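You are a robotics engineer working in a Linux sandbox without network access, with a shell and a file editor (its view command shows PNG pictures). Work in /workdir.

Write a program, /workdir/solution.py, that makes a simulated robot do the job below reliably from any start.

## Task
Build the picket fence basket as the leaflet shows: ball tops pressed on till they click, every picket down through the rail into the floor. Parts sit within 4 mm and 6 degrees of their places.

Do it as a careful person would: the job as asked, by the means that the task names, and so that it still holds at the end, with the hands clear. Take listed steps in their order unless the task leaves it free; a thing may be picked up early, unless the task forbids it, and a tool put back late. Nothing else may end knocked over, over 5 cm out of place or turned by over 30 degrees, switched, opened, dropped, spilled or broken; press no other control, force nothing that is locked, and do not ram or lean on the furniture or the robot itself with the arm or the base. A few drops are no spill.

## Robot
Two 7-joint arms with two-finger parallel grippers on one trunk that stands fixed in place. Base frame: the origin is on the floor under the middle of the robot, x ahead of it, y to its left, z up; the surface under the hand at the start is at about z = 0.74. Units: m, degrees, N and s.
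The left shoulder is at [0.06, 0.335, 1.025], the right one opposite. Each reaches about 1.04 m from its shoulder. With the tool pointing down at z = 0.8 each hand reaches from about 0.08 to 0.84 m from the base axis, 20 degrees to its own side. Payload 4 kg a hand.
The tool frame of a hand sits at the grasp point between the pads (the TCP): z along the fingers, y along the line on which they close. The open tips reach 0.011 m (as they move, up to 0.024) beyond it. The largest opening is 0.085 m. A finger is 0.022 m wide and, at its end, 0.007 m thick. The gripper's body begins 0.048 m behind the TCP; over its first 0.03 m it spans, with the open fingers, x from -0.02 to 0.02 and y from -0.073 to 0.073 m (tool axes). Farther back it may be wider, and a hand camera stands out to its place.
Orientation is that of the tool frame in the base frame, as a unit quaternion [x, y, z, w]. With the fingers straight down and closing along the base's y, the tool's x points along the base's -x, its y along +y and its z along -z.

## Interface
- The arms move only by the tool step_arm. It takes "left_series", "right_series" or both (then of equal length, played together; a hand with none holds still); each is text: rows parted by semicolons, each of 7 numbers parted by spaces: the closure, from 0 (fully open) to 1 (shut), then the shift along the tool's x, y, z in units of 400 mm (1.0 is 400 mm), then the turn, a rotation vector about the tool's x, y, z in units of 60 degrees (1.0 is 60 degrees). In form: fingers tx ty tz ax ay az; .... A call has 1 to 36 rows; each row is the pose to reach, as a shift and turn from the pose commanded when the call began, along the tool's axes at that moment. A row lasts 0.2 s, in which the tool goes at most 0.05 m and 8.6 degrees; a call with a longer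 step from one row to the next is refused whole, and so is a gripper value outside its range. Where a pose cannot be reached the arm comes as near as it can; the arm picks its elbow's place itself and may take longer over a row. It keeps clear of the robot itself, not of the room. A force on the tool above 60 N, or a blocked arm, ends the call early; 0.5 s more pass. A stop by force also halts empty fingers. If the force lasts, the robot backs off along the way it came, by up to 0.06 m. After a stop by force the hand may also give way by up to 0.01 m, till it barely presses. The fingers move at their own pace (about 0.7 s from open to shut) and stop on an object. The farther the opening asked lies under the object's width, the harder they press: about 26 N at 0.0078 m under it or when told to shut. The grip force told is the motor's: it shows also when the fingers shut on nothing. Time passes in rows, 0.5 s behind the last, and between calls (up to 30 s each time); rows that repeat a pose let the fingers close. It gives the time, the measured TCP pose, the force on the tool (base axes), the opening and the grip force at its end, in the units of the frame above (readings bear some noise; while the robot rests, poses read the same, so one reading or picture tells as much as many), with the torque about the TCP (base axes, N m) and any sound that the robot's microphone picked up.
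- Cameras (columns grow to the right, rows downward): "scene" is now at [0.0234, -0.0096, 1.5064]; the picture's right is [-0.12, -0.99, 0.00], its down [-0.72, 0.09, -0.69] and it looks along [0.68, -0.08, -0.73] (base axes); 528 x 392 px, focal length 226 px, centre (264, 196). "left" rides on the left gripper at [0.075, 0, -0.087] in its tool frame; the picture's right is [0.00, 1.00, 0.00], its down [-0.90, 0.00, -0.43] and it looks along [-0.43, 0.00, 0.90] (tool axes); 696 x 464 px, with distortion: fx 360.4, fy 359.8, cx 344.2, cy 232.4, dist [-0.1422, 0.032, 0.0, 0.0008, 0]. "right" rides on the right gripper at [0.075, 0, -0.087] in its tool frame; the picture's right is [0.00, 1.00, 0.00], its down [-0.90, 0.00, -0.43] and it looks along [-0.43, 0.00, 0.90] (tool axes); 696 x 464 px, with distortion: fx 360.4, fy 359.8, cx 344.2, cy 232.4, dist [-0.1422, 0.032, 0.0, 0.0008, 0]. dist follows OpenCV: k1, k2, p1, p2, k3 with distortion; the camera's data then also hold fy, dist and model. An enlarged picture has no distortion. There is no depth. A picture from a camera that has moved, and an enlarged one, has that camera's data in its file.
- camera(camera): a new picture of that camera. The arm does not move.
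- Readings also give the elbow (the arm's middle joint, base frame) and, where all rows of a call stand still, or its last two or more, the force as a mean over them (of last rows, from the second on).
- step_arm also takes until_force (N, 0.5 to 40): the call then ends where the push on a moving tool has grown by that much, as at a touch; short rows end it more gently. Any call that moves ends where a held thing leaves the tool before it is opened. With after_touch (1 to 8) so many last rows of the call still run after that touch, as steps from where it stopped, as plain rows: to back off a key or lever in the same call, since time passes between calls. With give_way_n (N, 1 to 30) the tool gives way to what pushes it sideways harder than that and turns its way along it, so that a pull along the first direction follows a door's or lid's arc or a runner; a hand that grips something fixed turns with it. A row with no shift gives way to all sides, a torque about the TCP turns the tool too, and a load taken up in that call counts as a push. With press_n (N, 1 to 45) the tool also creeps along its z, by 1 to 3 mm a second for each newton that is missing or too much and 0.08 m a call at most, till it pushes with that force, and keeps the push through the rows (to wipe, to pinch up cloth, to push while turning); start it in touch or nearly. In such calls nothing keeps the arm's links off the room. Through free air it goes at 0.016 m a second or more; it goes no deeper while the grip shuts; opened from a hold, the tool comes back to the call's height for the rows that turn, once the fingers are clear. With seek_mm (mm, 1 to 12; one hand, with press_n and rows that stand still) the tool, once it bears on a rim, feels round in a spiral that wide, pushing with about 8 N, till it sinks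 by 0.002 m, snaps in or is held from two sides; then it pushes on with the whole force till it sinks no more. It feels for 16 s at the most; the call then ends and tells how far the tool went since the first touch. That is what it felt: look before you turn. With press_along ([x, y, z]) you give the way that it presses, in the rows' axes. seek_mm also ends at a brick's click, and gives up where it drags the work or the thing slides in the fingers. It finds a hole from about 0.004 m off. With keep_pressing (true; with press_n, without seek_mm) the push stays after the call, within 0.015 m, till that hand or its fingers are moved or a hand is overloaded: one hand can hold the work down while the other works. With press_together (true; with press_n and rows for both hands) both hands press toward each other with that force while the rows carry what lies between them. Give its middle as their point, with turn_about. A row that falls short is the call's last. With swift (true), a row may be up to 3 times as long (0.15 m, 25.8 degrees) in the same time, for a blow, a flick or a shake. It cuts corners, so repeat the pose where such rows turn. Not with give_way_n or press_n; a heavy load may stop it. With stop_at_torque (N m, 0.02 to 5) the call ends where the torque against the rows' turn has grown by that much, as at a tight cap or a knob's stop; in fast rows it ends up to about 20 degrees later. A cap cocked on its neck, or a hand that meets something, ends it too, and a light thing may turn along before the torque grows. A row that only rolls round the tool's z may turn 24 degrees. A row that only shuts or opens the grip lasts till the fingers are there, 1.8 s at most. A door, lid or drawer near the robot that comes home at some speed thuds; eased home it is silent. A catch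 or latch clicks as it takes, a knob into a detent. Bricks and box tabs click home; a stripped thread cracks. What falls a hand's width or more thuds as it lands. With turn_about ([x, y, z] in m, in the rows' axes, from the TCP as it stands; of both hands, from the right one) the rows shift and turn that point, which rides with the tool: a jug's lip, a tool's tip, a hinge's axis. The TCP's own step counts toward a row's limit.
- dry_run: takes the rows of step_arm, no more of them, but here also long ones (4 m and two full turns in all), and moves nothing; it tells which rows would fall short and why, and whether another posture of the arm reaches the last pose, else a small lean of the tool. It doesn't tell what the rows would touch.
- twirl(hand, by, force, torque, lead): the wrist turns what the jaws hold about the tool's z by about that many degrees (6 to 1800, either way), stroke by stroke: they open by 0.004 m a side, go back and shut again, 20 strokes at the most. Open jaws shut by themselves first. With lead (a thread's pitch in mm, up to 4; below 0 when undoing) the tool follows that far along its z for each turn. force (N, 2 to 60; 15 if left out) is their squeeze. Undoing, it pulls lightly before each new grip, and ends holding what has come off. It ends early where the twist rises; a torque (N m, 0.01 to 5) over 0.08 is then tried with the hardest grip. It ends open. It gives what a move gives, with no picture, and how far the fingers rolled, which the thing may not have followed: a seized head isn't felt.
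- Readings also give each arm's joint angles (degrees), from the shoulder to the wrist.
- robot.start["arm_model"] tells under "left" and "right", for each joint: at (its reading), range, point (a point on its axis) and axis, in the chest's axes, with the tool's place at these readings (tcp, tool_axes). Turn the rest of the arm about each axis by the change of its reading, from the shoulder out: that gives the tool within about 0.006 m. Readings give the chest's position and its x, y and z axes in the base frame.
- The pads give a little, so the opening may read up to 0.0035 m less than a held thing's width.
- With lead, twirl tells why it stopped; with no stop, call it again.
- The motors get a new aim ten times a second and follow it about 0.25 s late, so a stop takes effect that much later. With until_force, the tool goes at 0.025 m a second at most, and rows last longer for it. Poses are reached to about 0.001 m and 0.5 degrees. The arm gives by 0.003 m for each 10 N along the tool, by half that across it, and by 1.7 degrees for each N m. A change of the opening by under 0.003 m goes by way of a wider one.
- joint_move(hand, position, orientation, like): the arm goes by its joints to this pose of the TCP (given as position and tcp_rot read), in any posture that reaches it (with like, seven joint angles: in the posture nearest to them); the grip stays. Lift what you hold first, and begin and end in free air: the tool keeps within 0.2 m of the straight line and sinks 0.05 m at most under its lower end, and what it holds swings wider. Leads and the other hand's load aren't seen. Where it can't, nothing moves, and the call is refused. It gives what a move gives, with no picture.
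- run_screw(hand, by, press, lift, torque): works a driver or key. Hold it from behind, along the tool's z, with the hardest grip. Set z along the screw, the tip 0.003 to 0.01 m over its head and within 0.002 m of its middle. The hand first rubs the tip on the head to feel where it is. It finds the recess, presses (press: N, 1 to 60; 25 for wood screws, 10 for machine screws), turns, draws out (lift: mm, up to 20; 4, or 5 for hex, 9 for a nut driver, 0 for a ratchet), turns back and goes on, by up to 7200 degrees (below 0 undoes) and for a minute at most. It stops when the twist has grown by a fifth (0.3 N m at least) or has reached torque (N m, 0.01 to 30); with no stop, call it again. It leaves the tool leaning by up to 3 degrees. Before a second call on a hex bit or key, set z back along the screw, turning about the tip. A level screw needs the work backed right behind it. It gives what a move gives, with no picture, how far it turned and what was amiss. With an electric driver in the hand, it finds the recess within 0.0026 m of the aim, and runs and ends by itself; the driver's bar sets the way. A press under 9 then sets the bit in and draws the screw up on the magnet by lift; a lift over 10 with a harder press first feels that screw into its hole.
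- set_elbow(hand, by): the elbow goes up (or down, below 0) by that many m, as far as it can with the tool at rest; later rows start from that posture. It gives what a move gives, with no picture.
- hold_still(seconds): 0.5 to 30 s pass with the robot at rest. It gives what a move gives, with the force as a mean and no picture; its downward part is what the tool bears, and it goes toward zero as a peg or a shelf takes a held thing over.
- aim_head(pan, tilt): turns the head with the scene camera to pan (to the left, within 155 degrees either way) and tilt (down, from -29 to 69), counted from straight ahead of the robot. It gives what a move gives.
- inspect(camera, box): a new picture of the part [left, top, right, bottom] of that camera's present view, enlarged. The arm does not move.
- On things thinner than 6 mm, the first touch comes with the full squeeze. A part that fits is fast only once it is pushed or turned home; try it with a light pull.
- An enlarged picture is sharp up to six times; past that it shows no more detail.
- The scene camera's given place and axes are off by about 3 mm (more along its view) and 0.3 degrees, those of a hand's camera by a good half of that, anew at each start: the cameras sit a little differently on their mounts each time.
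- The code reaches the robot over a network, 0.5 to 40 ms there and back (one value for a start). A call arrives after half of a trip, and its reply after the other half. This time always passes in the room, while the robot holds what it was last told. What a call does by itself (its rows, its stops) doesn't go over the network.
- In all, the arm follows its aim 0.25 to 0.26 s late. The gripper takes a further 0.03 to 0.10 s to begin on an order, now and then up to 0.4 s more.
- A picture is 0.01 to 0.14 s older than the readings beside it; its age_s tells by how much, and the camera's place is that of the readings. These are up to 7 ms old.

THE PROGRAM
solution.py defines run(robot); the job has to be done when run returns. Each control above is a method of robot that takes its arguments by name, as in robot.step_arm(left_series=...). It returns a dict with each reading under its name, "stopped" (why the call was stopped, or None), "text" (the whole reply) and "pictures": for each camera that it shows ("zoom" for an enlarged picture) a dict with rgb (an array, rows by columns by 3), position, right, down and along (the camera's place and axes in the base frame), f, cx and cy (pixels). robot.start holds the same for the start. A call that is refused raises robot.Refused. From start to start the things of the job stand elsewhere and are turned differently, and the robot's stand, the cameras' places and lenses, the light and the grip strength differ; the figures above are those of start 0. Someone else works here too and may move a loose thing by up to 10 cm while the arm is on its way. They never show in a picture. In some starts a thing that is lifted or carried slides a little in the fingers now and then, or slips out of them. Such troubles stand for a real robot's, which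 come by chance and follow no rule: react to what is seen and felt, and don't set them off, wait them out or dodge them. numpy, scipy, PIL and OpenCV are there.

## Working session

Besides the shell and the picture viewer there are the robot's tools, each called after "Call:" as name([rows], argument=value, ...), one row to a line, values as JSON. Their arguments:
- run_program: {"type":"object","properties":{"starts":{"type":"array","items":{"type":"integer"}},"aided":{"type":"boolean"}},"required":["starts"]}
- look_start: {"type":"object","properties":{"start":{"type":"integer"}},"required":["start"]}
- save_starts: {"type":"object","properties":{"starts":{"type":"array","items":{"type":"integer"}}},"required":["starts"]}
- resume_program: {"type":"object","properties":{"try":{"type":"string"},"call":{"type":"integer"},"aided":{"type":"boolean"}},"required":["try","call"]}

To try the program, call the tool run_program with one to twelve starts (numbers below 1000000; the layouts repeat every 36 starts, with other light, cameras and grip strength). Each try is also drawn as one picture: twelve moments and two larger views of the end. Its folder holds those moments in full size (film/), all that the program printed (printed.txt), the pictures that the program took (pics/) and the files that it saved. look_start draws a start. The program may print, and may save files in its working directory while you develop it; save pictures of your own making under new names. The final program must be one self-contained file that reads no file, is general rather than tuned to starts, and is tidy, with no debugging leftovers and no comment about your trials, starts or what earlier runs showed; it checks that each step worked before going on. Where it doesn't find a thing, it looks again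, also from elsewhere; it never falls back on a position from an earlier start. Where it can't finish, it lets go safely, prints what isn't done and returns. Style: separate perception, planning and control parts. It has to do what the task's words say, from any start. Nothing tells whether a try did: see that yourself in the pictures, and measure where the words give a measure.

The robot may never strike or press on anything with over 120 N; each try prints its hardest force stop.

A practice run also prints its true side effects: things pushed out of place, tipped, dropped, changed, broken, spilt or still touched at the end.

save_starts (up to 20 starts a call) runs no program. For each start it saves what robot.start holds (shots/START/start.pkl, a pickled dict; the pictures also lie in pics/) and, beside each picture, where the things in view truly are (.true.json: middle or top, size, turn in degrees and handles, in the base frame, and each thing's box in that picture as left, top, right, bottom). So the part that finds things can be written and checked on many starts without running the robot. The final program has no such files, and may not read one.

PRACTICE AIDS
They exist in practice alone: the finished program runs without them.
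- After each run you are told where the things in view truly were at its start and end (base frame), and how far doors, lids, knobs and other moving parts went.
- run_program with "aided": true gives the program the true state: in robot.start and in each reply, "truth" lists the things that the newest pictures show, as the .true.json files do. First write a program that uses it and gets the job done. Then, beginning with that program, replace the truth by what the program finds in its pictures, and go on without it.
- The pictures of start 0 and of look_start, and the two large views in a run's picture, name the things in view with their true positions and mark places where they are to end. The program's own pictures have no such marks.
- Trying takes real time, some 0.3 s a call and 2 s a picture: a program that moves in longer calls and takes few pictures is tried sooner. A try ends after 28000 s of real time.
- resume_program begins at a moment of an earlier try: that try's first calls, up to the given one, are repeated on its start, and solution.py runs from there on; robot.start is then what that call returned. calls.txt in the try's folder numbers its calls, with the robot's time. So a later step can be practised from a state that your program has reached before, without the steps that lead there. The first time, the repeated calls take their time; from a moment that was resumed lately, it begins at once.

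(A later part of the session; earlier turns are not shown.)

```bash
cd /workdir && cat src/58_bench.py src/59_planner.py
```

```text
@dataclass(eq=False)
class Place:
    """Where a part may go: in the floor's frame for a step of the leaflet, else in the kit's.

    mouths: the heights over it at which the part must find a hole.
    """
    shape: Shape
    pose: np.ndarray
    mouths: tuple = ()
    colour: str = ""
    step: int = 0

    @property
    def grade(self):
        """The least grade of grasp with which a part can be put here."""
        return FITTING if self.step else FIRM if tilt_of(self.pose) < 5 else ROUGH

    def __str__(self):
        x, y, _ = origin(self.pose) * 1000
        return f"{self.colour} {self.shape.name} at ({x:.0f}, {y:.0f}) mm from the floor's middle".strip()


@dataclass(eq=False)
class Part:
    """A part with its last known pose.

    state: 'known', 'unsure' (to be measured), 'lost' (to be searched for) or 'missing' (searched for in vain).
    vetted: whether it was considered, since it came to lie there, if it has to be moved out of the way.
    """
    shape: Shape
    pose: np.ndarray
    colour: str = ""
    state: str = "known"
    place: Place = None
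    vetted: bool = False
    attempts: int = 0
    detours: int = 0
    failed_grasps: tuple = ()

    def __str__(self):
        return f"{self.colour} {self.shape.name}".strip()

    @property
    def paint(self):
        return self.colour or ("wood" if self.shape is POST else "white")

    @property
    def middle(self):
        return carry(self.pose, self.shape.middle)

    @property
    def points(self):
        return carry(self.pose, shape_points(self.shape, 0.004))

    @property
    def some_points(self):
        points = shape_points(self.shape, 0.004)
        return carry(self.pose, points[np.random.default_rng(0).permutation(len(points))[:24]])

    @property
    def fitted(self):
        return self.place is not None and self.place.step > 0

    def put(self, pose, state="known", place=None):
        self.pose, self.state, self.place, self.vetted = pose, state, place, False

    def doubt(self):
        self.put(self.pose, "unsure")


def leaflet_places():
    pin_top = POST_SEAT + POST.top
    return ([Place(POST, shift(x, y, POST_SEAT), (-POST_SEAT,), step=2) for x, y in HOLES]
            + [Place(RAIL, shift(0, 0, RAIL_SEAT), (pin_top - RAIL_SEAT,), step=3)]
            + [Place(BALL, shift(x, y, BALL_SEAT), (pin_top - BALL_SEAT - BALL.foot,), step=4) for x, y in HOLES]
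            + [Place(HEART if colour == "red" else PICKET, shift(x, y, PICKET_SEAT) @ turn(angle * EZ),
                     (RAIL_SEAT + RAIL_THICKNESS - PICKET_SEAT, -PICKET_SEAT), colour, 5 if colour == "white" else 6)
               for colour, x, y, angle in PICKET_PLACES])


def holders(shape):
    """Places on the tray where a part can wait in the attitude in which it is fitted."""
    if shape is BALL:
        spots = [(-0.145, y) for y in (0, -0.045, 0.045, -0.085, 0.085)] + [(0, 0.25)]
        return [Place(BALL, shift(x, y, MAT_Z - BALL.foot)) for x, y in spots]
    if shape is RAIL:
        return [Place(RAIL, shift(RAIL_REST))]
    if shape is POST:
        return [Place(POST, shift(socket), (0.021,)) for socket in POST_SOCKETS]
    return [Place(shape, shift(socket), (0.023,)) for socket in PICKET_SOCKETS]


def beds(shape):
    """Places on the mat where a fallen part can be laid down, to be taken up in a better grip."""
    height, tilt = (BALL_RADIUS, BALL_LYING_TILT) if shape is BALL else (0.009, 90)
    middle = 0 * EZ if shape is BALL else shape.middle
    spots = [(-0.155, y, heading) for y in (0, -0.05, 0.05) for heading in (90, 270, 60, 120, 240, 300)]
    spots += [(0, 0.25, heading) for heading in (0, 180, 30, 150, 210, 330)]
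    return [Place(shape, shift(x, y, MAT_Z + height) @ turn(heading * EZ) @ turn(tilt * EY) @ shift(-middle))
            for x, y, heading in spots if shape is not RAIL]


def open_spots(shape):
    """Places with no holder where a part can be stood."""
    return [Place(shape, shift(x, y, MAT_Z - shape.foot) @ turn(90 * (shape is not RAIL) * EZ))
            for x, y in ((0.02, 0.25), (-0.145, 0), (-0.145, -0.06), (-0.145, 0.06))]


class Bench(Site):
    """What is known of the things on the bench."""

    def __init__(self):
        super().__init__()
        self.parts, self.places = [], leaflet_places()
        self.shaken = False

    def standing(self, *without):
        return [part for part in self.parts if part.state in ("known", "unsure") and part not in without]

    def strays(self, *without):
        return [part for part in self.standing(*without) if part.place is None]

    def loose(self, shape, colour=""):
        return [part for part in self.standing() if part.shape is shape and part.colour == colour and not part.fitted]

    def open_places(self):
        return [place for place in self.places if all(part.place is not place for part in self.parts)]

    def solids(self, *without):
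        return [(part.shape, part.pose) for part in self.standing(*without)]

    def relief(self, *without):
        return Relief(self, self.solids(*without))

    def pose_of(self, place):
        return (self.floor if place.step else self.kit) @ place.pose

    def free(self, places, part):
        """Those of the places that nothing but this part stands in or close to."""
        relief, points = self.relief(part), shape_points(part.shape, 0.003)
        entries = [raised(self.pose_of(place), max(place.mouths, default=0) + 0.002) for place in places]
        return [place for place, entry in zip(places, entries) if relief.clearance(entry, points) >= 0.007]

    def strays_near(self, points, reach, *without):
        tree = KDTree(points)
        return [other for other in self.strays(*without) if tree.query(other.points)[0].min() < reach]

    def strays_over(self, part, pose):
        """The stray things that a part would touch on its way straight up from this pose."""
        return self.strays_near(swept(carry(pose, shape_points(part.shape, 0.004)), 0.1 * EZ), 0.004, part)

    def has_room_for(self, part, pose):
        """Whether a part at this pose would neither stick in something nor hug another part all along."""
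        relief, core = self.relief(part), carry(pose, cutout(part.shape)[1])
        distances = relief.tree.query(core)[0]
        inside = np.any([shape.contains(carry(inverse(other), core)) for shape, other in relief.parts], 0)
        return (np.mean(inside & (distances < 0.01)) + relief.sunk_share(part.shape, pose) < 0.35
                and np.mean(distances < 0.0065) < 0.7)

    def settle(self, part, pose):
        """Records a part's measured pose, squared up with the socket or the level that it rests on."""
        shape, middle, tilt = part.shape, carry(pose, part.shape.middle), tilt_of(pose)
        for place in holders(shape) + self.open_places():
            off = np.linalg.norm(middle - carry(self.pose_of(place), shape.middle))
            suits = place.shape is shape and place.mouths and place.colour in ("", part.colour)
            if suits and tilt < (1.5 if shape is RAIL else 5) and off < (0.003 if place.step else 0.004):
                return part.put(self.pose_of(place), place=place)
        if shape is POST or (shape in (PICKET, HEART) and tilt > 30 and abs(pose[2, 1]) < 0.12):
            sunk = Relief(self).ground_at(middle) + (shape.thickness / 2 or shape.half_width(0.05)) - middle[2]
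            if abs(tilt - 90) < 2 and abs(sunk) < 0.002:
                middle, tilt = middle + sunk * EZ, 90
            heading = np.degrees(np.arctan2(pose[1, 2], pose[0, 2]))
            pose = shift(middle) @ turn(heading * EZ) @ turn(tilt * EY) @ shift(-shape.middle)
        part.put(pose)

    def move(self, kit, floor):
        """Records new poses of the tray and the floor, and so of the parts that sit in them."""
        for part in self.parts:
            if part.place:
                part.pose = (floor @ inverse(self.floor) if part.fitted else kit @ inverse(self.kit)) @ part.pose
        self.kit, self.floor = kit, floor

    def resting(self, ball):
        """A ball top's measured pose, set down on the level that it is nearest to."""
        rise = -BALL.foot if tilt_of(ball) < 45 else BALL_RADIUS
        levels = Relief(self).ground_at(origin(ball) + edge_circle(0 * EZ, 0.003, 1)[:, 0]) + rise
        change = min(levels - origin(ball)[2], key=lambda change: abs(change - 0.002))
        return raised(ball, change) if -0.005 < change < 0.009 else ball


@dataclass
class Plan:
    """What to do with a part: a transfer to a place, or a stroke, perhaps with a picket taken by this pick."""
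    cost: float = np.inf
    part: Part = None
    transfer: Transfer = None
    place: Place = None
    stroke: Stroke = None
    picket: Part = None
    pick: Stance = None


class Planner:
    """Finds the cheapest way to get a part to where it should go."""

    EASY, HANDY = 16, 5

    def __init__(self, bench, arms, side_costs):
        self.bench, self.arms, self.side_costs = bench, arms, side_costs

    def picks(self, part, relief, pose, grade=ROUGH):
        grasps = [grasp for grasp in grasps_for(part.shape) if grasp.grade >= grade and grasp not in part.failed_grasps]
        if part.place or pose is not part.pose:
            return stances(self.arms, relief, part.shape, pose, grasps=grasps)
        ways = ways_out(relief, part.shape, pose)
        return stances(self.arms, relief, part.shape, pose, ways[:1], grasps) or stances(
            self.arms, relief, part.shape, pose, ways[1:], grasps)

    def transfer(self, part, relief, picks, places):
        """The best way to bring a part to one of these places without letting go of it."""
        plans, side_costs = [Plan()], self.side_costs(part.middle)
        for place in places:
            puts = stances(self.arms, relief, part.shape, self.bench.pose_of(place),
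                           grasps=list(dict.fromkeys(grasp for _, grasp in picks if grasp.grade >= place.grade)))
            transfer = best_transfer(picks, puts, side_costs)
            plans.append(Plan(transfer.cost + 3 * (not place.step), part, transfer, place))
        return cheapest(plans)

    def handover(self, part, relief, picks, places):
        plans = [Plan()]
        grasps = [grasp for grasp in grasps_for(part.shape) if grasp.grade == FITTING and tilt_of(grasp.tool) > 149]
        for place in places if picks and part.shape not in (BALL, RAIL) else ():
            puts = stances(self.arms, relief, part.shape, self.bench.pose_of(place), grasps=grasps)
            transfer = best_handover(self.arms, part.shape, picks, puts)
            plans.append(Plan(transfer.cost + 3 * (not place.step), part, transfer, place))
            if transfer.cost < self.EASY:
                break
        return cheapest(plans)

    def finish(self, part, relief, picks, places):
        plan = self.transfer(part, relief, picks, places)
        return plan if plan.cost < 10 else cheapest([plan, self.handover(part, relief, picks, places)])

    def detour(self, part, relief, picks, places):
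        """The best way to lay a fallen part down where a hand gets a better grip of it."""
        plans = [Plan()]
        firsts = [self.transfer(part, relief, picks, [bed]) for bed in self.bench.free(beds(part.shape), part)]
        for first in sorted(firsts, key=lambda plan: plan.cost):
            if first.cost + 8 < cheapest(plans).cost:
                again = self.picks(part, relief, self.bench.pose_of(first.place), FIRM)
                later = 0.7 * self.finish(part, relief, again, places).cost
                plans.append(replace(first, cost=first.cost + later + 6 * part.detours))
        return cheapest(plans)

    def push(self, part, relief):
        """The best way to push a part out of a gap that is too narrow for the hand."""
        bench, found = self.bench, strokes(self.arms, relief, part.shape, part.pose)[:40]
        plans = [Plan()] + [Plan(stroke.cost + 14, part, stroke=stroke) for stroke in found if not stroke.grasp]
        armed = [stroke for stroke in found if stroke.grasp]
        for picket in [other for other in bench.standing() if armed and other.shape is PICKET and other.place]:
            picks = stances(self.arms, bench.relief(picket), PICKET, picket.pose, grasps=PUSHING_GRASPS)
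            for stroke, arm in itertools.product(armed, self.arms):
                plans += [Plan(stroke.cost + 14 + pick.cost + abs(pick.roll - arm.joints(stroke.start)[6]) / 120
                               + 5 * picket.fitted, part, stroke=stroke, picket=picket, pick=pick)
                          for pick in picks.get((arm.side, stroke.grasp), ()) if arm.side == stroke.side]
        return cheapest(plans)

    def fit(self, part, place):
        """The best way to take a part straight to its place."""
        relief = self.bench.relief(part)
        return self.transfer(part, relief, self.picks(part, relief, part.pose, FITTING), [place])

    def retrieve(self, part, places):
        """The best next step to bring a stray part to one of these places or to a holder."""
        relief, places = self.bench.relief(part), places + self.bench.free(holders(part.shape), part)
        picks = self.picks(part, relief, part.pose)
        plan = self.finish(part, relief, picks, places)
        if plan.cost > self.EASY and picks and tilt_of(part.pose) > 20:
            plan = cheapest([plan, self.detour(part, relief, picks, places)])
        if plan.cost > 2 * self.EASY and (part.shape is BALL or tilt_of(part.pose) > 80):
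            plan = cheapest([plan, self.push(part, relief)])
        return plan

    def is_awkward(self, ball):
        """Whether a ball top is in the way, or would be hard to get at once the basket's frame stands."""
        bench = self.bench
        frame = [(place.shape, bench.pose_of(place)) for place in bench.places if place.step < 5]
        others = [(shape, pose) for shape, pose in bench.solids(ball) if shape not in (POST, RAIL)]
        found = stances(self.arms, Relief(bench, frame + others), BALL, ball.pose,
                        grasps=[grasp for grasp in grasps_for(BALL) if grasp.grade == FITTING])
        by_rail = any(np.linalg.norm(carry(inverse(rail.pose), origin(ball.pose)) + RAIL_HALF[0] * EX) < 0.06
                      for rail in bench.loose(RAIL))
        log("gather", mm(carry(inverse(bench.kit), origin(ball.pose))), cheapest(itertools.chain(*found.values())).cost, by_rail)
        return cheapest(itertools.chain(*found.values())).cost > self.HANDY or by_rail or tilt_of(ball.pose) > 20
```

```bash
cd /workdir && cat src/60_control.py src/65_scout.py
```

```text
# ----------------------------------------------------------------------------------------------
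# Control
# ----------------------------------------------------------------------------------------------

ANY_YAW = [(yaw, 0) for yaw in range(0, 360, 30)]
FREE_HEIGHT = TABLE_HEIGHT + 0.28


class Camera:
    def __init__(self, robot, name, hand=None):
        self.robot, self.name, self.hand = robot, name, hand
        self.seat, self.gain, self.offset = np.zeros(6), np.ones(3), np.zeros(3)
        self.last = View(robot.start["pictures"][name])
        if hand:
            self.offset = self.last.eye - carry(hand.pose, CAMERA_PLACE)
            self.mount = inverse(hand.pose) @ self.last.told

    def develop(self, picture):
        return View(picture, self.seat, self.gain, self.offset)

    def picture(self):
        self.last = self.develop(self.robot.camera(camera=self.name)["pictures"][self.name])
        return self.last

    def zoom(self, points, margin):
        """An enlarged picture of these points and a margin round them."""
        pose = self.hand.pose @ self.mount if self.hand else self.last.told
        around = np.reshape(points, (-1, 1, 3)) + margin * np.concatenate([pose[:3, :2].T, -pose[:3, :2].T])
        pixels, size = self.last.project(around.reshape(-1, 3), pose), self.last.size
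        extent = size * np.clip(np.max(np.ptp(pixels, axis=0) / size), 1 / 6, 0.9)
        corner = np.clip((pixels.min(0) + pixels.max(0) - extent) / 2, 0, size - extent)
        box = [int(value) for value in (*corner, *(corner + extent))]
        return self.develop(self.robot.inspect(camera=self.name, box=box)["pictures"]["zoom"])


class Hand:
    """One arm with its gripper. aim is the pose last commanded, pose the one last measured.

    While it has a part in its fingers, hold is the part's pose in the tool frame.
    While it reaches under something or to the other hand, door is the pose from which it is free to rise.
    """

    def __init__(self, robot, side):
        self.robot, self.side = robot, side
        self.arm = Arm(side, robot.start["arm_model"][side], shift(robot.start["chest position"]))
        self.snaps = 0
        self.read(robot.start)
        self.aim, self.opening = self.pose, FULL_OPENING
        self.part = self.grasp = self.hold = self.door = None
        self.camera = Camera(robot, side, self)

    def read(self, reply):
        self.pose = shift(reply[f"{self.side}_position"])
        self.pose[:3, :3] = Rotation.from_quat(reply[f"{self.side}_tcp_rot"]).as_matrix()
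        self.width, self.force = reply[f"{self.side}_grip_width"], np.array(reply[f"{self.side}_ft_force"])
        self.joints = np.array(reply[f"{self.side}_joint angles"])
        self.stopped, self.report = reply["stopped"], reply["text"]
        self.snaps += any(line.startswith("heard") and ("snap" in line or "click" in line)
                          for line in self.report.splitlines())

    def order(self, control, **arguments):
        try:
            self.read(control(**arguments))
        except self.robot.Refused as refusal:
            raise Setback(f"the {self.side} arm refused a move: {refusal}") from refusal

    @property
    def body(self):
        """Points on what it holds and on the hand, from its present opening to the one asked, in the tool frame."""
        if self.part:
            return loaded_hand(self.grasp.opening, self.part.shape, self.hold)
        return np.concatenate([hand_points(round(width, 3)) for width in spread(self.opening, self.width, 0.045)])

    @property
    def holds_stick(self):
        """Whether it holds a post or a picket from the top end."""
        return bool(self.part) and self.part.shape not in (BALL, RAIL) and self.grasp.grade == FITTING

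    def note_slide(self, drop):
        self.hold = inverse(self.pose) @ raised(self.pose @ self.hold, -drop)

    def follow(self, path, **guards):
        """Goes along poses that lie a row apart. Tells whether it got to their end with no stop."""
        path = list(path)
        while path:
            start, rows = self.aim, []
            while path and len(rows) < 36 and gap(start, path[0])[1] < 160:
                end = path.pop(0)
                step = inverse(start) @ end
                rows.append([1 - self.opening / FULL_OPENING, *origin(step) / 0.4, *turn_of(step) / 60])
            series = "; ".join(" ".join(f"{value:.5f}" for value in row) for row in rows)
            self.order(self.robot.step_arm, **{f"{self.side}_series": series}, **guards)
            arrived = self.update_aim(start, end)
            self.check_grip()
            if not arrived:
                return False
        return True

    def update_aim(self, start, end):
        way, (distance, angle) = origin(end) - origin(start), gap(self.pose, end)
        hindered = "out of reach" in self.report or "leant on" in self.report
        arrived = not (self.stopped or hindered or distance > 0.015 or angle > 4)
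        if self.stopped and "row's line" in self.report:
            self.aim = shift(unit(way) * (unit(way) @ (origin(self.pose) - origin(start)))) @ start
        elif not arrived:
            self.aim = self.pose
        elif distance > 0.0018 + 0.008 * np.linalg.norm(way) and np.linalg.norm(self.force) < 2.5:
            self.aim = shift(origin(self.pose) - origin(end)) @ end
        else:
            self.aim = end
        return arrived

    def check_grip(self):
        if self.part and self.width < 0.0015:
            part, self.part = self.part, None
            part.put(self.pose @ self.hold, "lost")
            if "left the tool" not in self.report:
                self.rise(0.001)  # The robot's own stop for the loss ends the next move.
            raise Setback(f"the {part} slipped out of the fingers")

    def go(self, pose, step=ROW_SHIFT, settle=0, **guards):
        return self.follow(straight_path(self.aim, pose, step) + [pose] * settle, **guards)

    def feel(self, pose, step=0.004, force=5):
        """Goes straight to a pose unless it meets something. Tells whether it got there."""
        return self.go(pose, step, until_force=force)

    def rise(self, height):
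        self.go(raised(self.aim, height), 0.012)

    def withdraw(self):
        if self.door is not None:
            self.feel(self.door, 0.005)
        self.door = None

    def set_opening(self, opening):
        self.opening = opening
        self.follow([self.aim])

    def swing_to(self, pose, posture):
        """Goes to a pose in free air by the joints, ending in this posture. A wrist bent backward needs two moves."""
        halfway = (self.joints + posture) / 2
        for goal, like in [(self.arm.links(halfway)[0], halfway)] * bool(self.joints[5] < 0) + [(pose, posture)]:
            self.order(self.robot.joint_move, hand=self.side, position=origin(goal).tolist(), like=like.tolist(),
                       orientation=Rotation.from_matrix(goal[:3, :3]).as_quat().tolist())
            self.aim = self.pose if self.stopped else goal
            self.check_grip()


class Mover:
    """Takes the hands across the bench, one at a time, while the other rests at its side."""

    def __init__(self, robot, bench):
        self.bench, self.working = bench, []
        self.hands = {side: Hand(robot, side) for side in SIDES}
        self.arms = [hand.arm for hand in self.hands.values()]

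    def nearest_hand(self, point):
        lean = 0.06 * sum(hand.arm.sign for hand in self.working)
        return self.hands["left" if point[1] - origin(self.bench.kit)[1] / 2 + lean > 0 else "right"]

    def side_costs(self, point):
        """What it costs each hand to work here: for taking over, and for reaching across."""
        across = carry(inverse(self.bench.kit), point)[1]
        return {side: (hand not in self.working) + max(-SIDES[side] * across, 0) / 0.1
                for side, hand in self.hands.items()}

    def travel(self, hand, pose, alone=True):
        """Goes to a pose, or as low over it as the hand is free to move sideways."""
        hand.withdraw()
        if alone:
            self.park(but=hand)
        if hand not in self.working:
            self.working.append(hand)
        path = self.find_route(hand, self.bench.relief(hand.part), pose)
        if not hand.follow(path + path[-1:] * 2):
            raise Setback("an arm was stopped on its way")

    def find_route(self, hand, relief, pose):
        """A path that the arm can follow; for that it may first take another posture, here or at its rest."""
        arm, body, rest = hand.arm, hand.body, hand.arm.rest
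        for path in routes(arm, relief, hand.aim, pose, body):
            if arm.can_follow(hand.joints, path + straight_path(path[-1], raised(pose, -0.04))):
                return path
        hand.go(raised(hand.aim, max(relief.lift(hand.aim, body) + 0.04, 0)), 0.03)
        for start in (hand.aim, rest):
            for path in routes(arm, relief, start, pose, body):
                for posture in arm.postures_for(start, path + straight_path(path[-1], pose)):
                    if start is rest:
                        hand.go(raised(hand.aim, max(FREE_HEIGHT - carry(hand.aim, body)[:, 2].min(), 0)), 0.03)
                    if start is rest or all(map(arm.is_clear, np.linspace(hand.joints, posture, 6)[1:])):
                        hand.swing_to(start, posture)
                        return path
        raise Setback("no way leads to where the hand has to go")

    def park(self, but=None):
        for hand in sorted(self.working, key=lambda hand: hand.part is not None):
            if hand is not but:
                rest = hand.arm.rest
                self.travel(hand, rest, alone=False)
                if np.abs(hand.joints - hand.arm.joints(rest)).max() > 30:
                    hand.swing_to(rest, hand.arm.joints(rest))
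                self.working.remove(hand)

    def look(self, hand, target, distance, yaws=ANY_YAW, slant_cost=0.2, sight=-EZ, part=None):
        self.look_from(hand, viewpoints(self.bench.relief(), target, distance, yaws, sight, slant_cost), part)

    def look_from(self, hand, options, part):
        """Of pairs of a pose and its cost, goes to the easiest pose from which this part shows well."""
        relief = self.bench.relief(part)
        pose = easiest(hand.arm, hand.aim, [(pose, cost + hiding_cost(relief, part, pose)) for pose, cost in options])
        if pose is None:
            raise Setback("no hand can look there")
        hand.opening = FULL_OPENING
        self.travel(hand, pose)


# ----------------------------------------------------------------------------------------------
# The job
# ----------------------------------------------------------------------------------------------

class Scout:
    """Takes the cameras to where they see the things, and keeps the bench's record up to date."""

    def __init__(self, robot, bench, mover):
        self.robot, self.bench, self.mover = robot, bench, mover
        self.head, self.surveyed = Camera(robot, "scene"), False

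    def survey(self):
        bench = self.bench
        tray = find_kit(self.head.last)
        for hand in self.mover.hands.values():
            hand.arm.bench = shift(0.5, 0.1, 0.77) if tray is None else tray
            hand.go(raised(hand.aim, max(1.05 - origin(hand.aim)[2], 0)))
            hand.swing_to(hand.arm.rest, hand.arm.joints(hand.arm.rest))
        view, kit = self.find_tray()
        bench.kit = bench.floor = kit
        for arm in self.mover.arms:
            arm.bench = bench.kit
        self.head.gain = colour_gain(view, bench.kit)
        bench.leaflet = find_leaflet(view, bench.kit)
        bench.parts = [Part(HEART, bench.pose_of(place)) for place in holders(PICKET) + holders(POST)]
        self.calibrate()
        self.mover.park()
        bench.leaflet = find_leaflet(self.head.picture(), bench.kit)
        sockets = np.array([bench.pose_of(place) for place in holders(PICKET)])
        colours = picket_colours([self.head.zoom(origin(sockets) + 0.1 * EZ, 0.05)], sockets)
        bench.parts = (
            [Part(place.shape, bench.pose_of(place), place=place) for place in holders(POST) + holders(RAIL)]
            + [Part(HEART if colour == "red" else PICKET, bench.pose_of(place), colour, place=place)
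               for place, colour in zip(holders(PICKET), colours)]
            + [Part(BALL, sockets[4], state="lost") for _ in HOLES])
        self.surveyed = True

    def find_tray(self):
        for pan, tilt in ((0, 55), (20, 50), (-20, 50), (0, 40), (0, 66)):
            self.robot.aim_head(pan=pan, tilt=tilt)
            view = self.head.picture()
            kit = find_kit(view)
            if kit is not None:
                return view, kit
        raise Setback("the kit's tray is nowhere to be seen")

    def calibrate(self):
        bench = self.bench
        views = {"scene": [self.basket_view()]}
        for side, hand in self.mover.hands.items():
            views[side] = []
            for yaw in (180, 110, 40):
                self.mover.look(hand, origin(bench.kit), 0.29,
                                [(SIDES[side] * (yaw + off), abs(off) / 10) for off in range(-30, 31, 15)], 0.05)
                view = hand.camera.picture()
                if not views[side]:
                    bench.kit, _ = fit_outline([view], bench.kit, floor_outline, [0.02, 0.02, 0, 0, 0, 3],
                                               (0.016, 0.008, 0.004, 0.002))
                    hand.camera.gain = colour_gain(view, bench.kit)
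                views[side].append(view)
        kit, seats = calibrate(views, bench.kit)
        bench.kit = bench.floor = kit
        for camera in (self.head, *(hand.camera for hand in self.mover.hands.values())):
            camera.seat = seats[camera.name]
        log("kit", mm(origin(bench.kit)), yaw_of(bench.kit))

    def screened(self, view, *without):
        """The view with what the known things and the hands hide in it."""
        bench = self.bench
        clouds = [part.points for part in bench.standing(*without)] + [block_points(bench, 0.004)]
        clouds += [carry(hand.pose, hand_points(round(hand.width, 3))) for hand in self.mover.hands.values()]
        return view.screened_by(np.concatenate(clouds))

    def basket_view(self, heights=(0,)):
        self.mover.park()
        return self.head.zoom(carry(self.bench.floor, [(x, y, z) for x, y in HOLES for z in heights]), 0.03)

    def check_tray(self):
        """Measures the floor's place anew and, if it has moved, the tray's. Searches for them if they are gone."""
        bench, last = self.bench, self.bench.floor
        floor = find_floor(self.screened(self.basket_view()), last)
        if floor is None:
            _, kit = self.find_tray()
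            bench.move(kit, kit @ inverse(bench.kit) @ last)
            floor = find_floor(self.screened(self.basket_view()), bench.floor)
        if floor is None:
            raise Setback("the basket's floor is nowhere to be seen")
        log("TRAY", mm(origin(floor) - origin(bench.floor)), "%.2f" % (yaw_of(floor) - yaw_of(bench.floor)))
        if not is_near(floor, last, 0.0005, 0.25):
            views = [self.screened(view) for view in self.overviews()]
            fits = [fit_outline(views, guess, mat_outline, [0.01, 0.01, 0, 0, 0, 2], (0.012, 0.008, 0.004, 0.002, 0.001),
                                warmth) for guess in (bench.kit, floor @ inverse(bench.floor) @ bench.kit)]
            kit, share = max(fits, key=lambda fit: fit[1])
            log("MAT", mm(origin(kit) - origin(bench.kit)), "%.2f %.2f" % (yaw_of(kit) - yaw_of(bench.kit), share))
            bench.move(bench.kit if share < 0.6 or is_near(kit, bench.kit, 0.0012, 0.2) else kit, floor)
        bench.shaken = False

    def overviews(self):
        self.mover.park()
        return [self.head.zoom(carry(self.bench.kit, [(x, y + dy, 0) for x in (-0.3, 0.25) for dy in (-0.3, 0.3)]), 0)
                for y in (-0.25, 0.25)]

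    def top_views(self, near):
        """Views down on the parts of the bench that the head sees badly, from the nearest on."""
        kit = self.bench.kit
        targets = carry(kit, [(x, y, MAT_Z) for x, y in (
            (-0.005, -0.25), (-0.095, -0.25), (0.09, -0.25), (-0.08, 0.26), (0.12, 0), (0, 0), (0.08, 0.3), (-0.15, 0),
            (0, 0.14), (0, -0.13))])
        yaws = [(yaw_of(kit) + yaw, 0 if yaw % 180 == 90 else 3) for yaw in range(0, 360, 45)]
        for target in sorted(targets, key=lambda target: np.linalg.norm(target - near)):
            hand = self.mover.nearest_hand(target)
            self.mover.look(hand, target, 0.35, yaws, 0)
            yield [hand.camera.picture()]

    def find_balls(self):
        bench = self.bench
        lost = [part for part in bench.parts if part.shape is BALL and part.state == "lost"]
        for views in itertools.chain([self.overviews()], self.top_views(lost[0].middle)):
            tried = []
            while lost and (place := self.likeliest_ball(views, tried)) is not None:
                tried.append(place)
                if self.examine_ball(lost[-1], place):
                    lost.pop()
            if not lost:
                return
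        for ball in lost:
            ball.state = "missing"

    def likeliest_ball(self, views, tried):
        """The best place, other than the tried ones, at which these views show an unknown ball top."""
        bench = self.bench
        relief, known = bench.relief(), [origin(part.pose) for part in bench.standing() if part.shape is BALL]
        spots = [(place[2] > origin(bench.kit)[2] + RAIL_SEAT, share < 0.5, -place[1], tuple(place))
                 for view in views for place, share in spot_balls(view, relief, known)
                 if all(np.linalg.norm(other - place) > 0.028 for other in tried)]
        return np.array(min(spots)[-1]) if spots else None

    def examine_ball(self, ball, place):
        """Measures a ball top near a place from two sides. Tells whether one is there."""
        bench, hand = self.bench, self.mover.nearest_hand(place)
        ball.put(shift(place), "lost")
        self.mover.look(hand, place, 0.28, part=ball)
        views = [hand.camera.zoom(place, 0.035)]
        pose = measure_ball(views, place)
        if pose is not None:
            inward = np.sign(hand.arm.shoulder[1] - place[1]) * EY
            self.mover.look_from(hand, [(shift(bench.kit[:3, :3] @ way * 0.06) @ hand.aim, rank)
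                                        for rank, way in enumerate((inward, -inward, -EX, EX))], ball)
            views.append(hand.camera.zoom(origin(pose), 0.035))
            pose = measure_ball(views, origin(pose))
        if pose is not None:
            pose = measure_ball(views, origin(bench.resting(pose)), height_known=True)
        log("spot", mm(carry(inverse(bench.kit), place)), None if pose is None else (mm(carry(inverse(bench.kit), origin(pose))), tilt_of(pose)))
        others = [other.pose for other in bench.standing() if other.shape is BALL]
        if pose is not None and all(gap(other, pose)[0] > 0.015 for other in others):
            bench.settle(ball, pose)
        return ball.state == "known"

    def views_round(self, part, target, close_on=None):
        """Slanting views of a place from the head and from a hand, enlarged if there are points to close in on."""
        self.mover.park()
        close, hand = close_on is not None, self.mover.nearest_hand(target)
        views = [self.screened(self.head.zoom(close_on, 0.02) if close else self.head.zoom(target, 0.2), part)]
        for azimuth in (60, 180, 300):
            sight = axis(turn(azimuth * EZ) @ turn(152 * EY), 2)
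            self.mover.look(hand, target, 0.34, sight=sight, part=part if close else None)
            views.append(self.screened(hand.camera.zoom(close_on, 0.02) if close else hand.camera.picture(), part))
        return views

    def find_part(self, part):
        """Searches for a post, a picket or the rail, from where it was last known outward."""
        bench = self.bench
        regions = carry(bench.kit, [(x, y, 0.02) for x in (-0.13, 0.07) for y in (-0.28, 0, 0.28)])
        last, tried = part.middle * (1, 1, 0) + regions[0] * EZ, []
        guesses = [part.pose] + [bench.pose_of(place) for place in holders(part.shape) + bench.open_places()
                                 if place.shape is part.shape and bench.has_room_for(part, bench.pose_of(place))]

        def sightings():
            doubtful = []
            for target in [last] + sorted(regions, key=lambda region: np.linalg.norm(region - last)):
                fits = self.search_round(part, target, guesses)
                yield from [pose for vote, pose in fits if vote > 0.22][:3]
                doubtful += fits
            yield from [pose for _, pose in sorted(doubtful, key=lambda fit: -fit[0])][:12]

        for pose in sightings():
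            ends = ends_of(part.shape, pose)
            if all(np.abs(ends - other).max() > 0.004 for other in tried):
                tried.append(ends)
                if self.examine_part(part, pose):
                    return
        part.state = "missing"

    def search_round(self, part, target, guesses):
        """Poses that a lost part may have round a place, best first, each with its vote."""
        bench, views = self.bench, self.views_round(part, target)
        for view in views if bench.leaflet is not None else ():
            view.blank_out(carry(bench.leaflet, leaflet_points(0.02)))
        relief = bench.relief(part)
        clues = [Clues(view, known_outline(relief, view.eye), part.paint) for view in views]
        fits = search_part(clues, part.shape, relief, guesses)
        log("SEARCH", part, [("%.2f" % vote, *mm(carry(inverse(bench.kit) @ pose, part.shape.middle)).astype(int).tolist(), round(tilt_of(pose))) for vote, pose in fits[:3]])
        return [(vote, pose) for vote, pose in fits if vote > 0.1 and bench.has_room_for(part, pose)]

    def examine_part(self, part, pose):
        """Measures a post, a picket or the rail at about this pose. Tells whether it is there."""
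        part.put(pose, "unsure")
        views = self.views_round(part, part.middle, part.points)
        pose, share = measure_part(views, part.shape, pose)
        painted = painted_share(views, part.shape, pose, part.paint)
        log("EXAMINE", part, mm(carry(inverse(self.bench.kit) @ pose, part.shape.middle)), "tilt %.1f slant %.2f share %.2f paint %.2f" % (tilt_of(pose), pose[2, 1], share, painted))
        if share > 0.55 and painted > 0.65 and self.bench.has_room_for(part, pose):
            self.bench.settle(part, pose)
        else:
            part.state = "lost"
        return part.state == "known"

    def refresh(self):
        """Measures what may have moved, and searches for what is lost."""
        if not self.surveyed:
            self.survey()
        if self.bench.shaken:
            self.check_tray()
        for part in self.bench.parts:
            if part.state == "unsure" and part.shape is BALL:
                self.examine_ball(part, origin(part.pose))
            elif part.state == "unsure":
                self.examine_part(part, part.pose)
        for part in self.bench.parts:
            if part.state == "lost":
                self.find_balls() if part.shape is BALL else self.find_part(part)

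    def check_rail(self, hand, rail):
        """Makes sure that the rail lies level on the posts' shoulders."""
        self.mover.look(hand, rail.middle, 0.27)
        pose, share = fit_outline([self.screened(hand.camera.picture(), rail)], rail.pose, rail_outline,
                                  [0.003, 0.003, 0.01, 5, 5, 2], (0.005, 0.003, 0.002, 0.001))
        proud = carry(pose, [(x, y, 0) for x, y in HOLES])[:, 2] - origin(rail.pose)[2]
        log("RAILCHECK", mm(proud), mm(origin(pose) - origin(rail.pose)), share)
        if share < 0.5 or proud.max() > 0.005:
            rail.doubt()
            raise Setback("the rail is not down on the posts")

    def review(self):
        """Looks the basket over, and doubts each fitted part that doesn't show in its place."""
        view = self.basket_view((0, 0.14))
        for part in [part for part in self.bench.parts if part.fitted and part.shape is not POST]:
            if not shows_part(self.screened(view, part), part.shape, part.pose, part.paint):
                log("REVIEW doubts", part)
                part.doubt()
        self.refresh()

    def check_hold(self, hand):
        """Shows a held stick to the head, and records how it now sits in the fingers."""
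        bench, part = self.bench, hand.part
        shown = bench.kit @ shift(-0.095, 0.2 * hand.arm.sign, 0.08)
        tool = easiest(hand.arm, hand.aim, [(shown @ turn(angle * EZ) @ inverse(hand.hold), 0) for angle in (0, 180)])
        if tool is not None:
            self.mover.travel(hand, tool)
        believed = hand.pose @ hand.hold
        view = self.screened(self.head.zoom(carry(believed, part.shape.middle), 0.11), part)
        clues = Clues(view, known_outline(bench.relief(part), view.eye), part.paint)
        pose, share = measure_held(clues, part.shape, hand.pose, hand.hold)
        log("HOLD", part, mm(origin(inverse(believed) @ pose)), turn_of(inverse(believed) @ pose), share)
        if share > 0.5 and not is_near(pose, believed, 0.003, 2):
            hand.hold = inverse(hand.pose) @ pose
            hand.grasp = replace(hand.grasp, tool=inverse(hand.hold))

    def confirm(self, hand, part):
        """Looks at a part from the hand that is about to take it. Gives how far it is off its known place."""
        if part.failed_grasps or part.shape not in (BALL, RAIL):
            return 0 * EZ
        if part.shape is BALL:
            if hiding_cost(self.bench.relief(part), part, hand.pose) > 2.5:
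                return 0 * EZ
            seen = measure_ball([hand.camera.zoom(origin(part.pose), 0.035)], origin(part.pose), height_known=True)
        else:
            seen, share = fit_outline([self.screened(hand.camera.picture(), part)], part.pose, rail_outline,
                                      [0.01, 0.01, 0, 0, 0, 2], (0.006, 0.003, 0.0015))
            log("rail share", share)
            seen = seen if share > 0.35 else None
        log("again", part, None if seen is None else (mm(origin(seen) - origin(part.pose)), tilt_of(seen)))
        if seen is None or np.linalg.norm(origin(seen) - origin(part.pose)) > 0.004:
            raise Setback(f"the {part} is no longer where it was")
        return origin(seen) - origin(part.pose)
```

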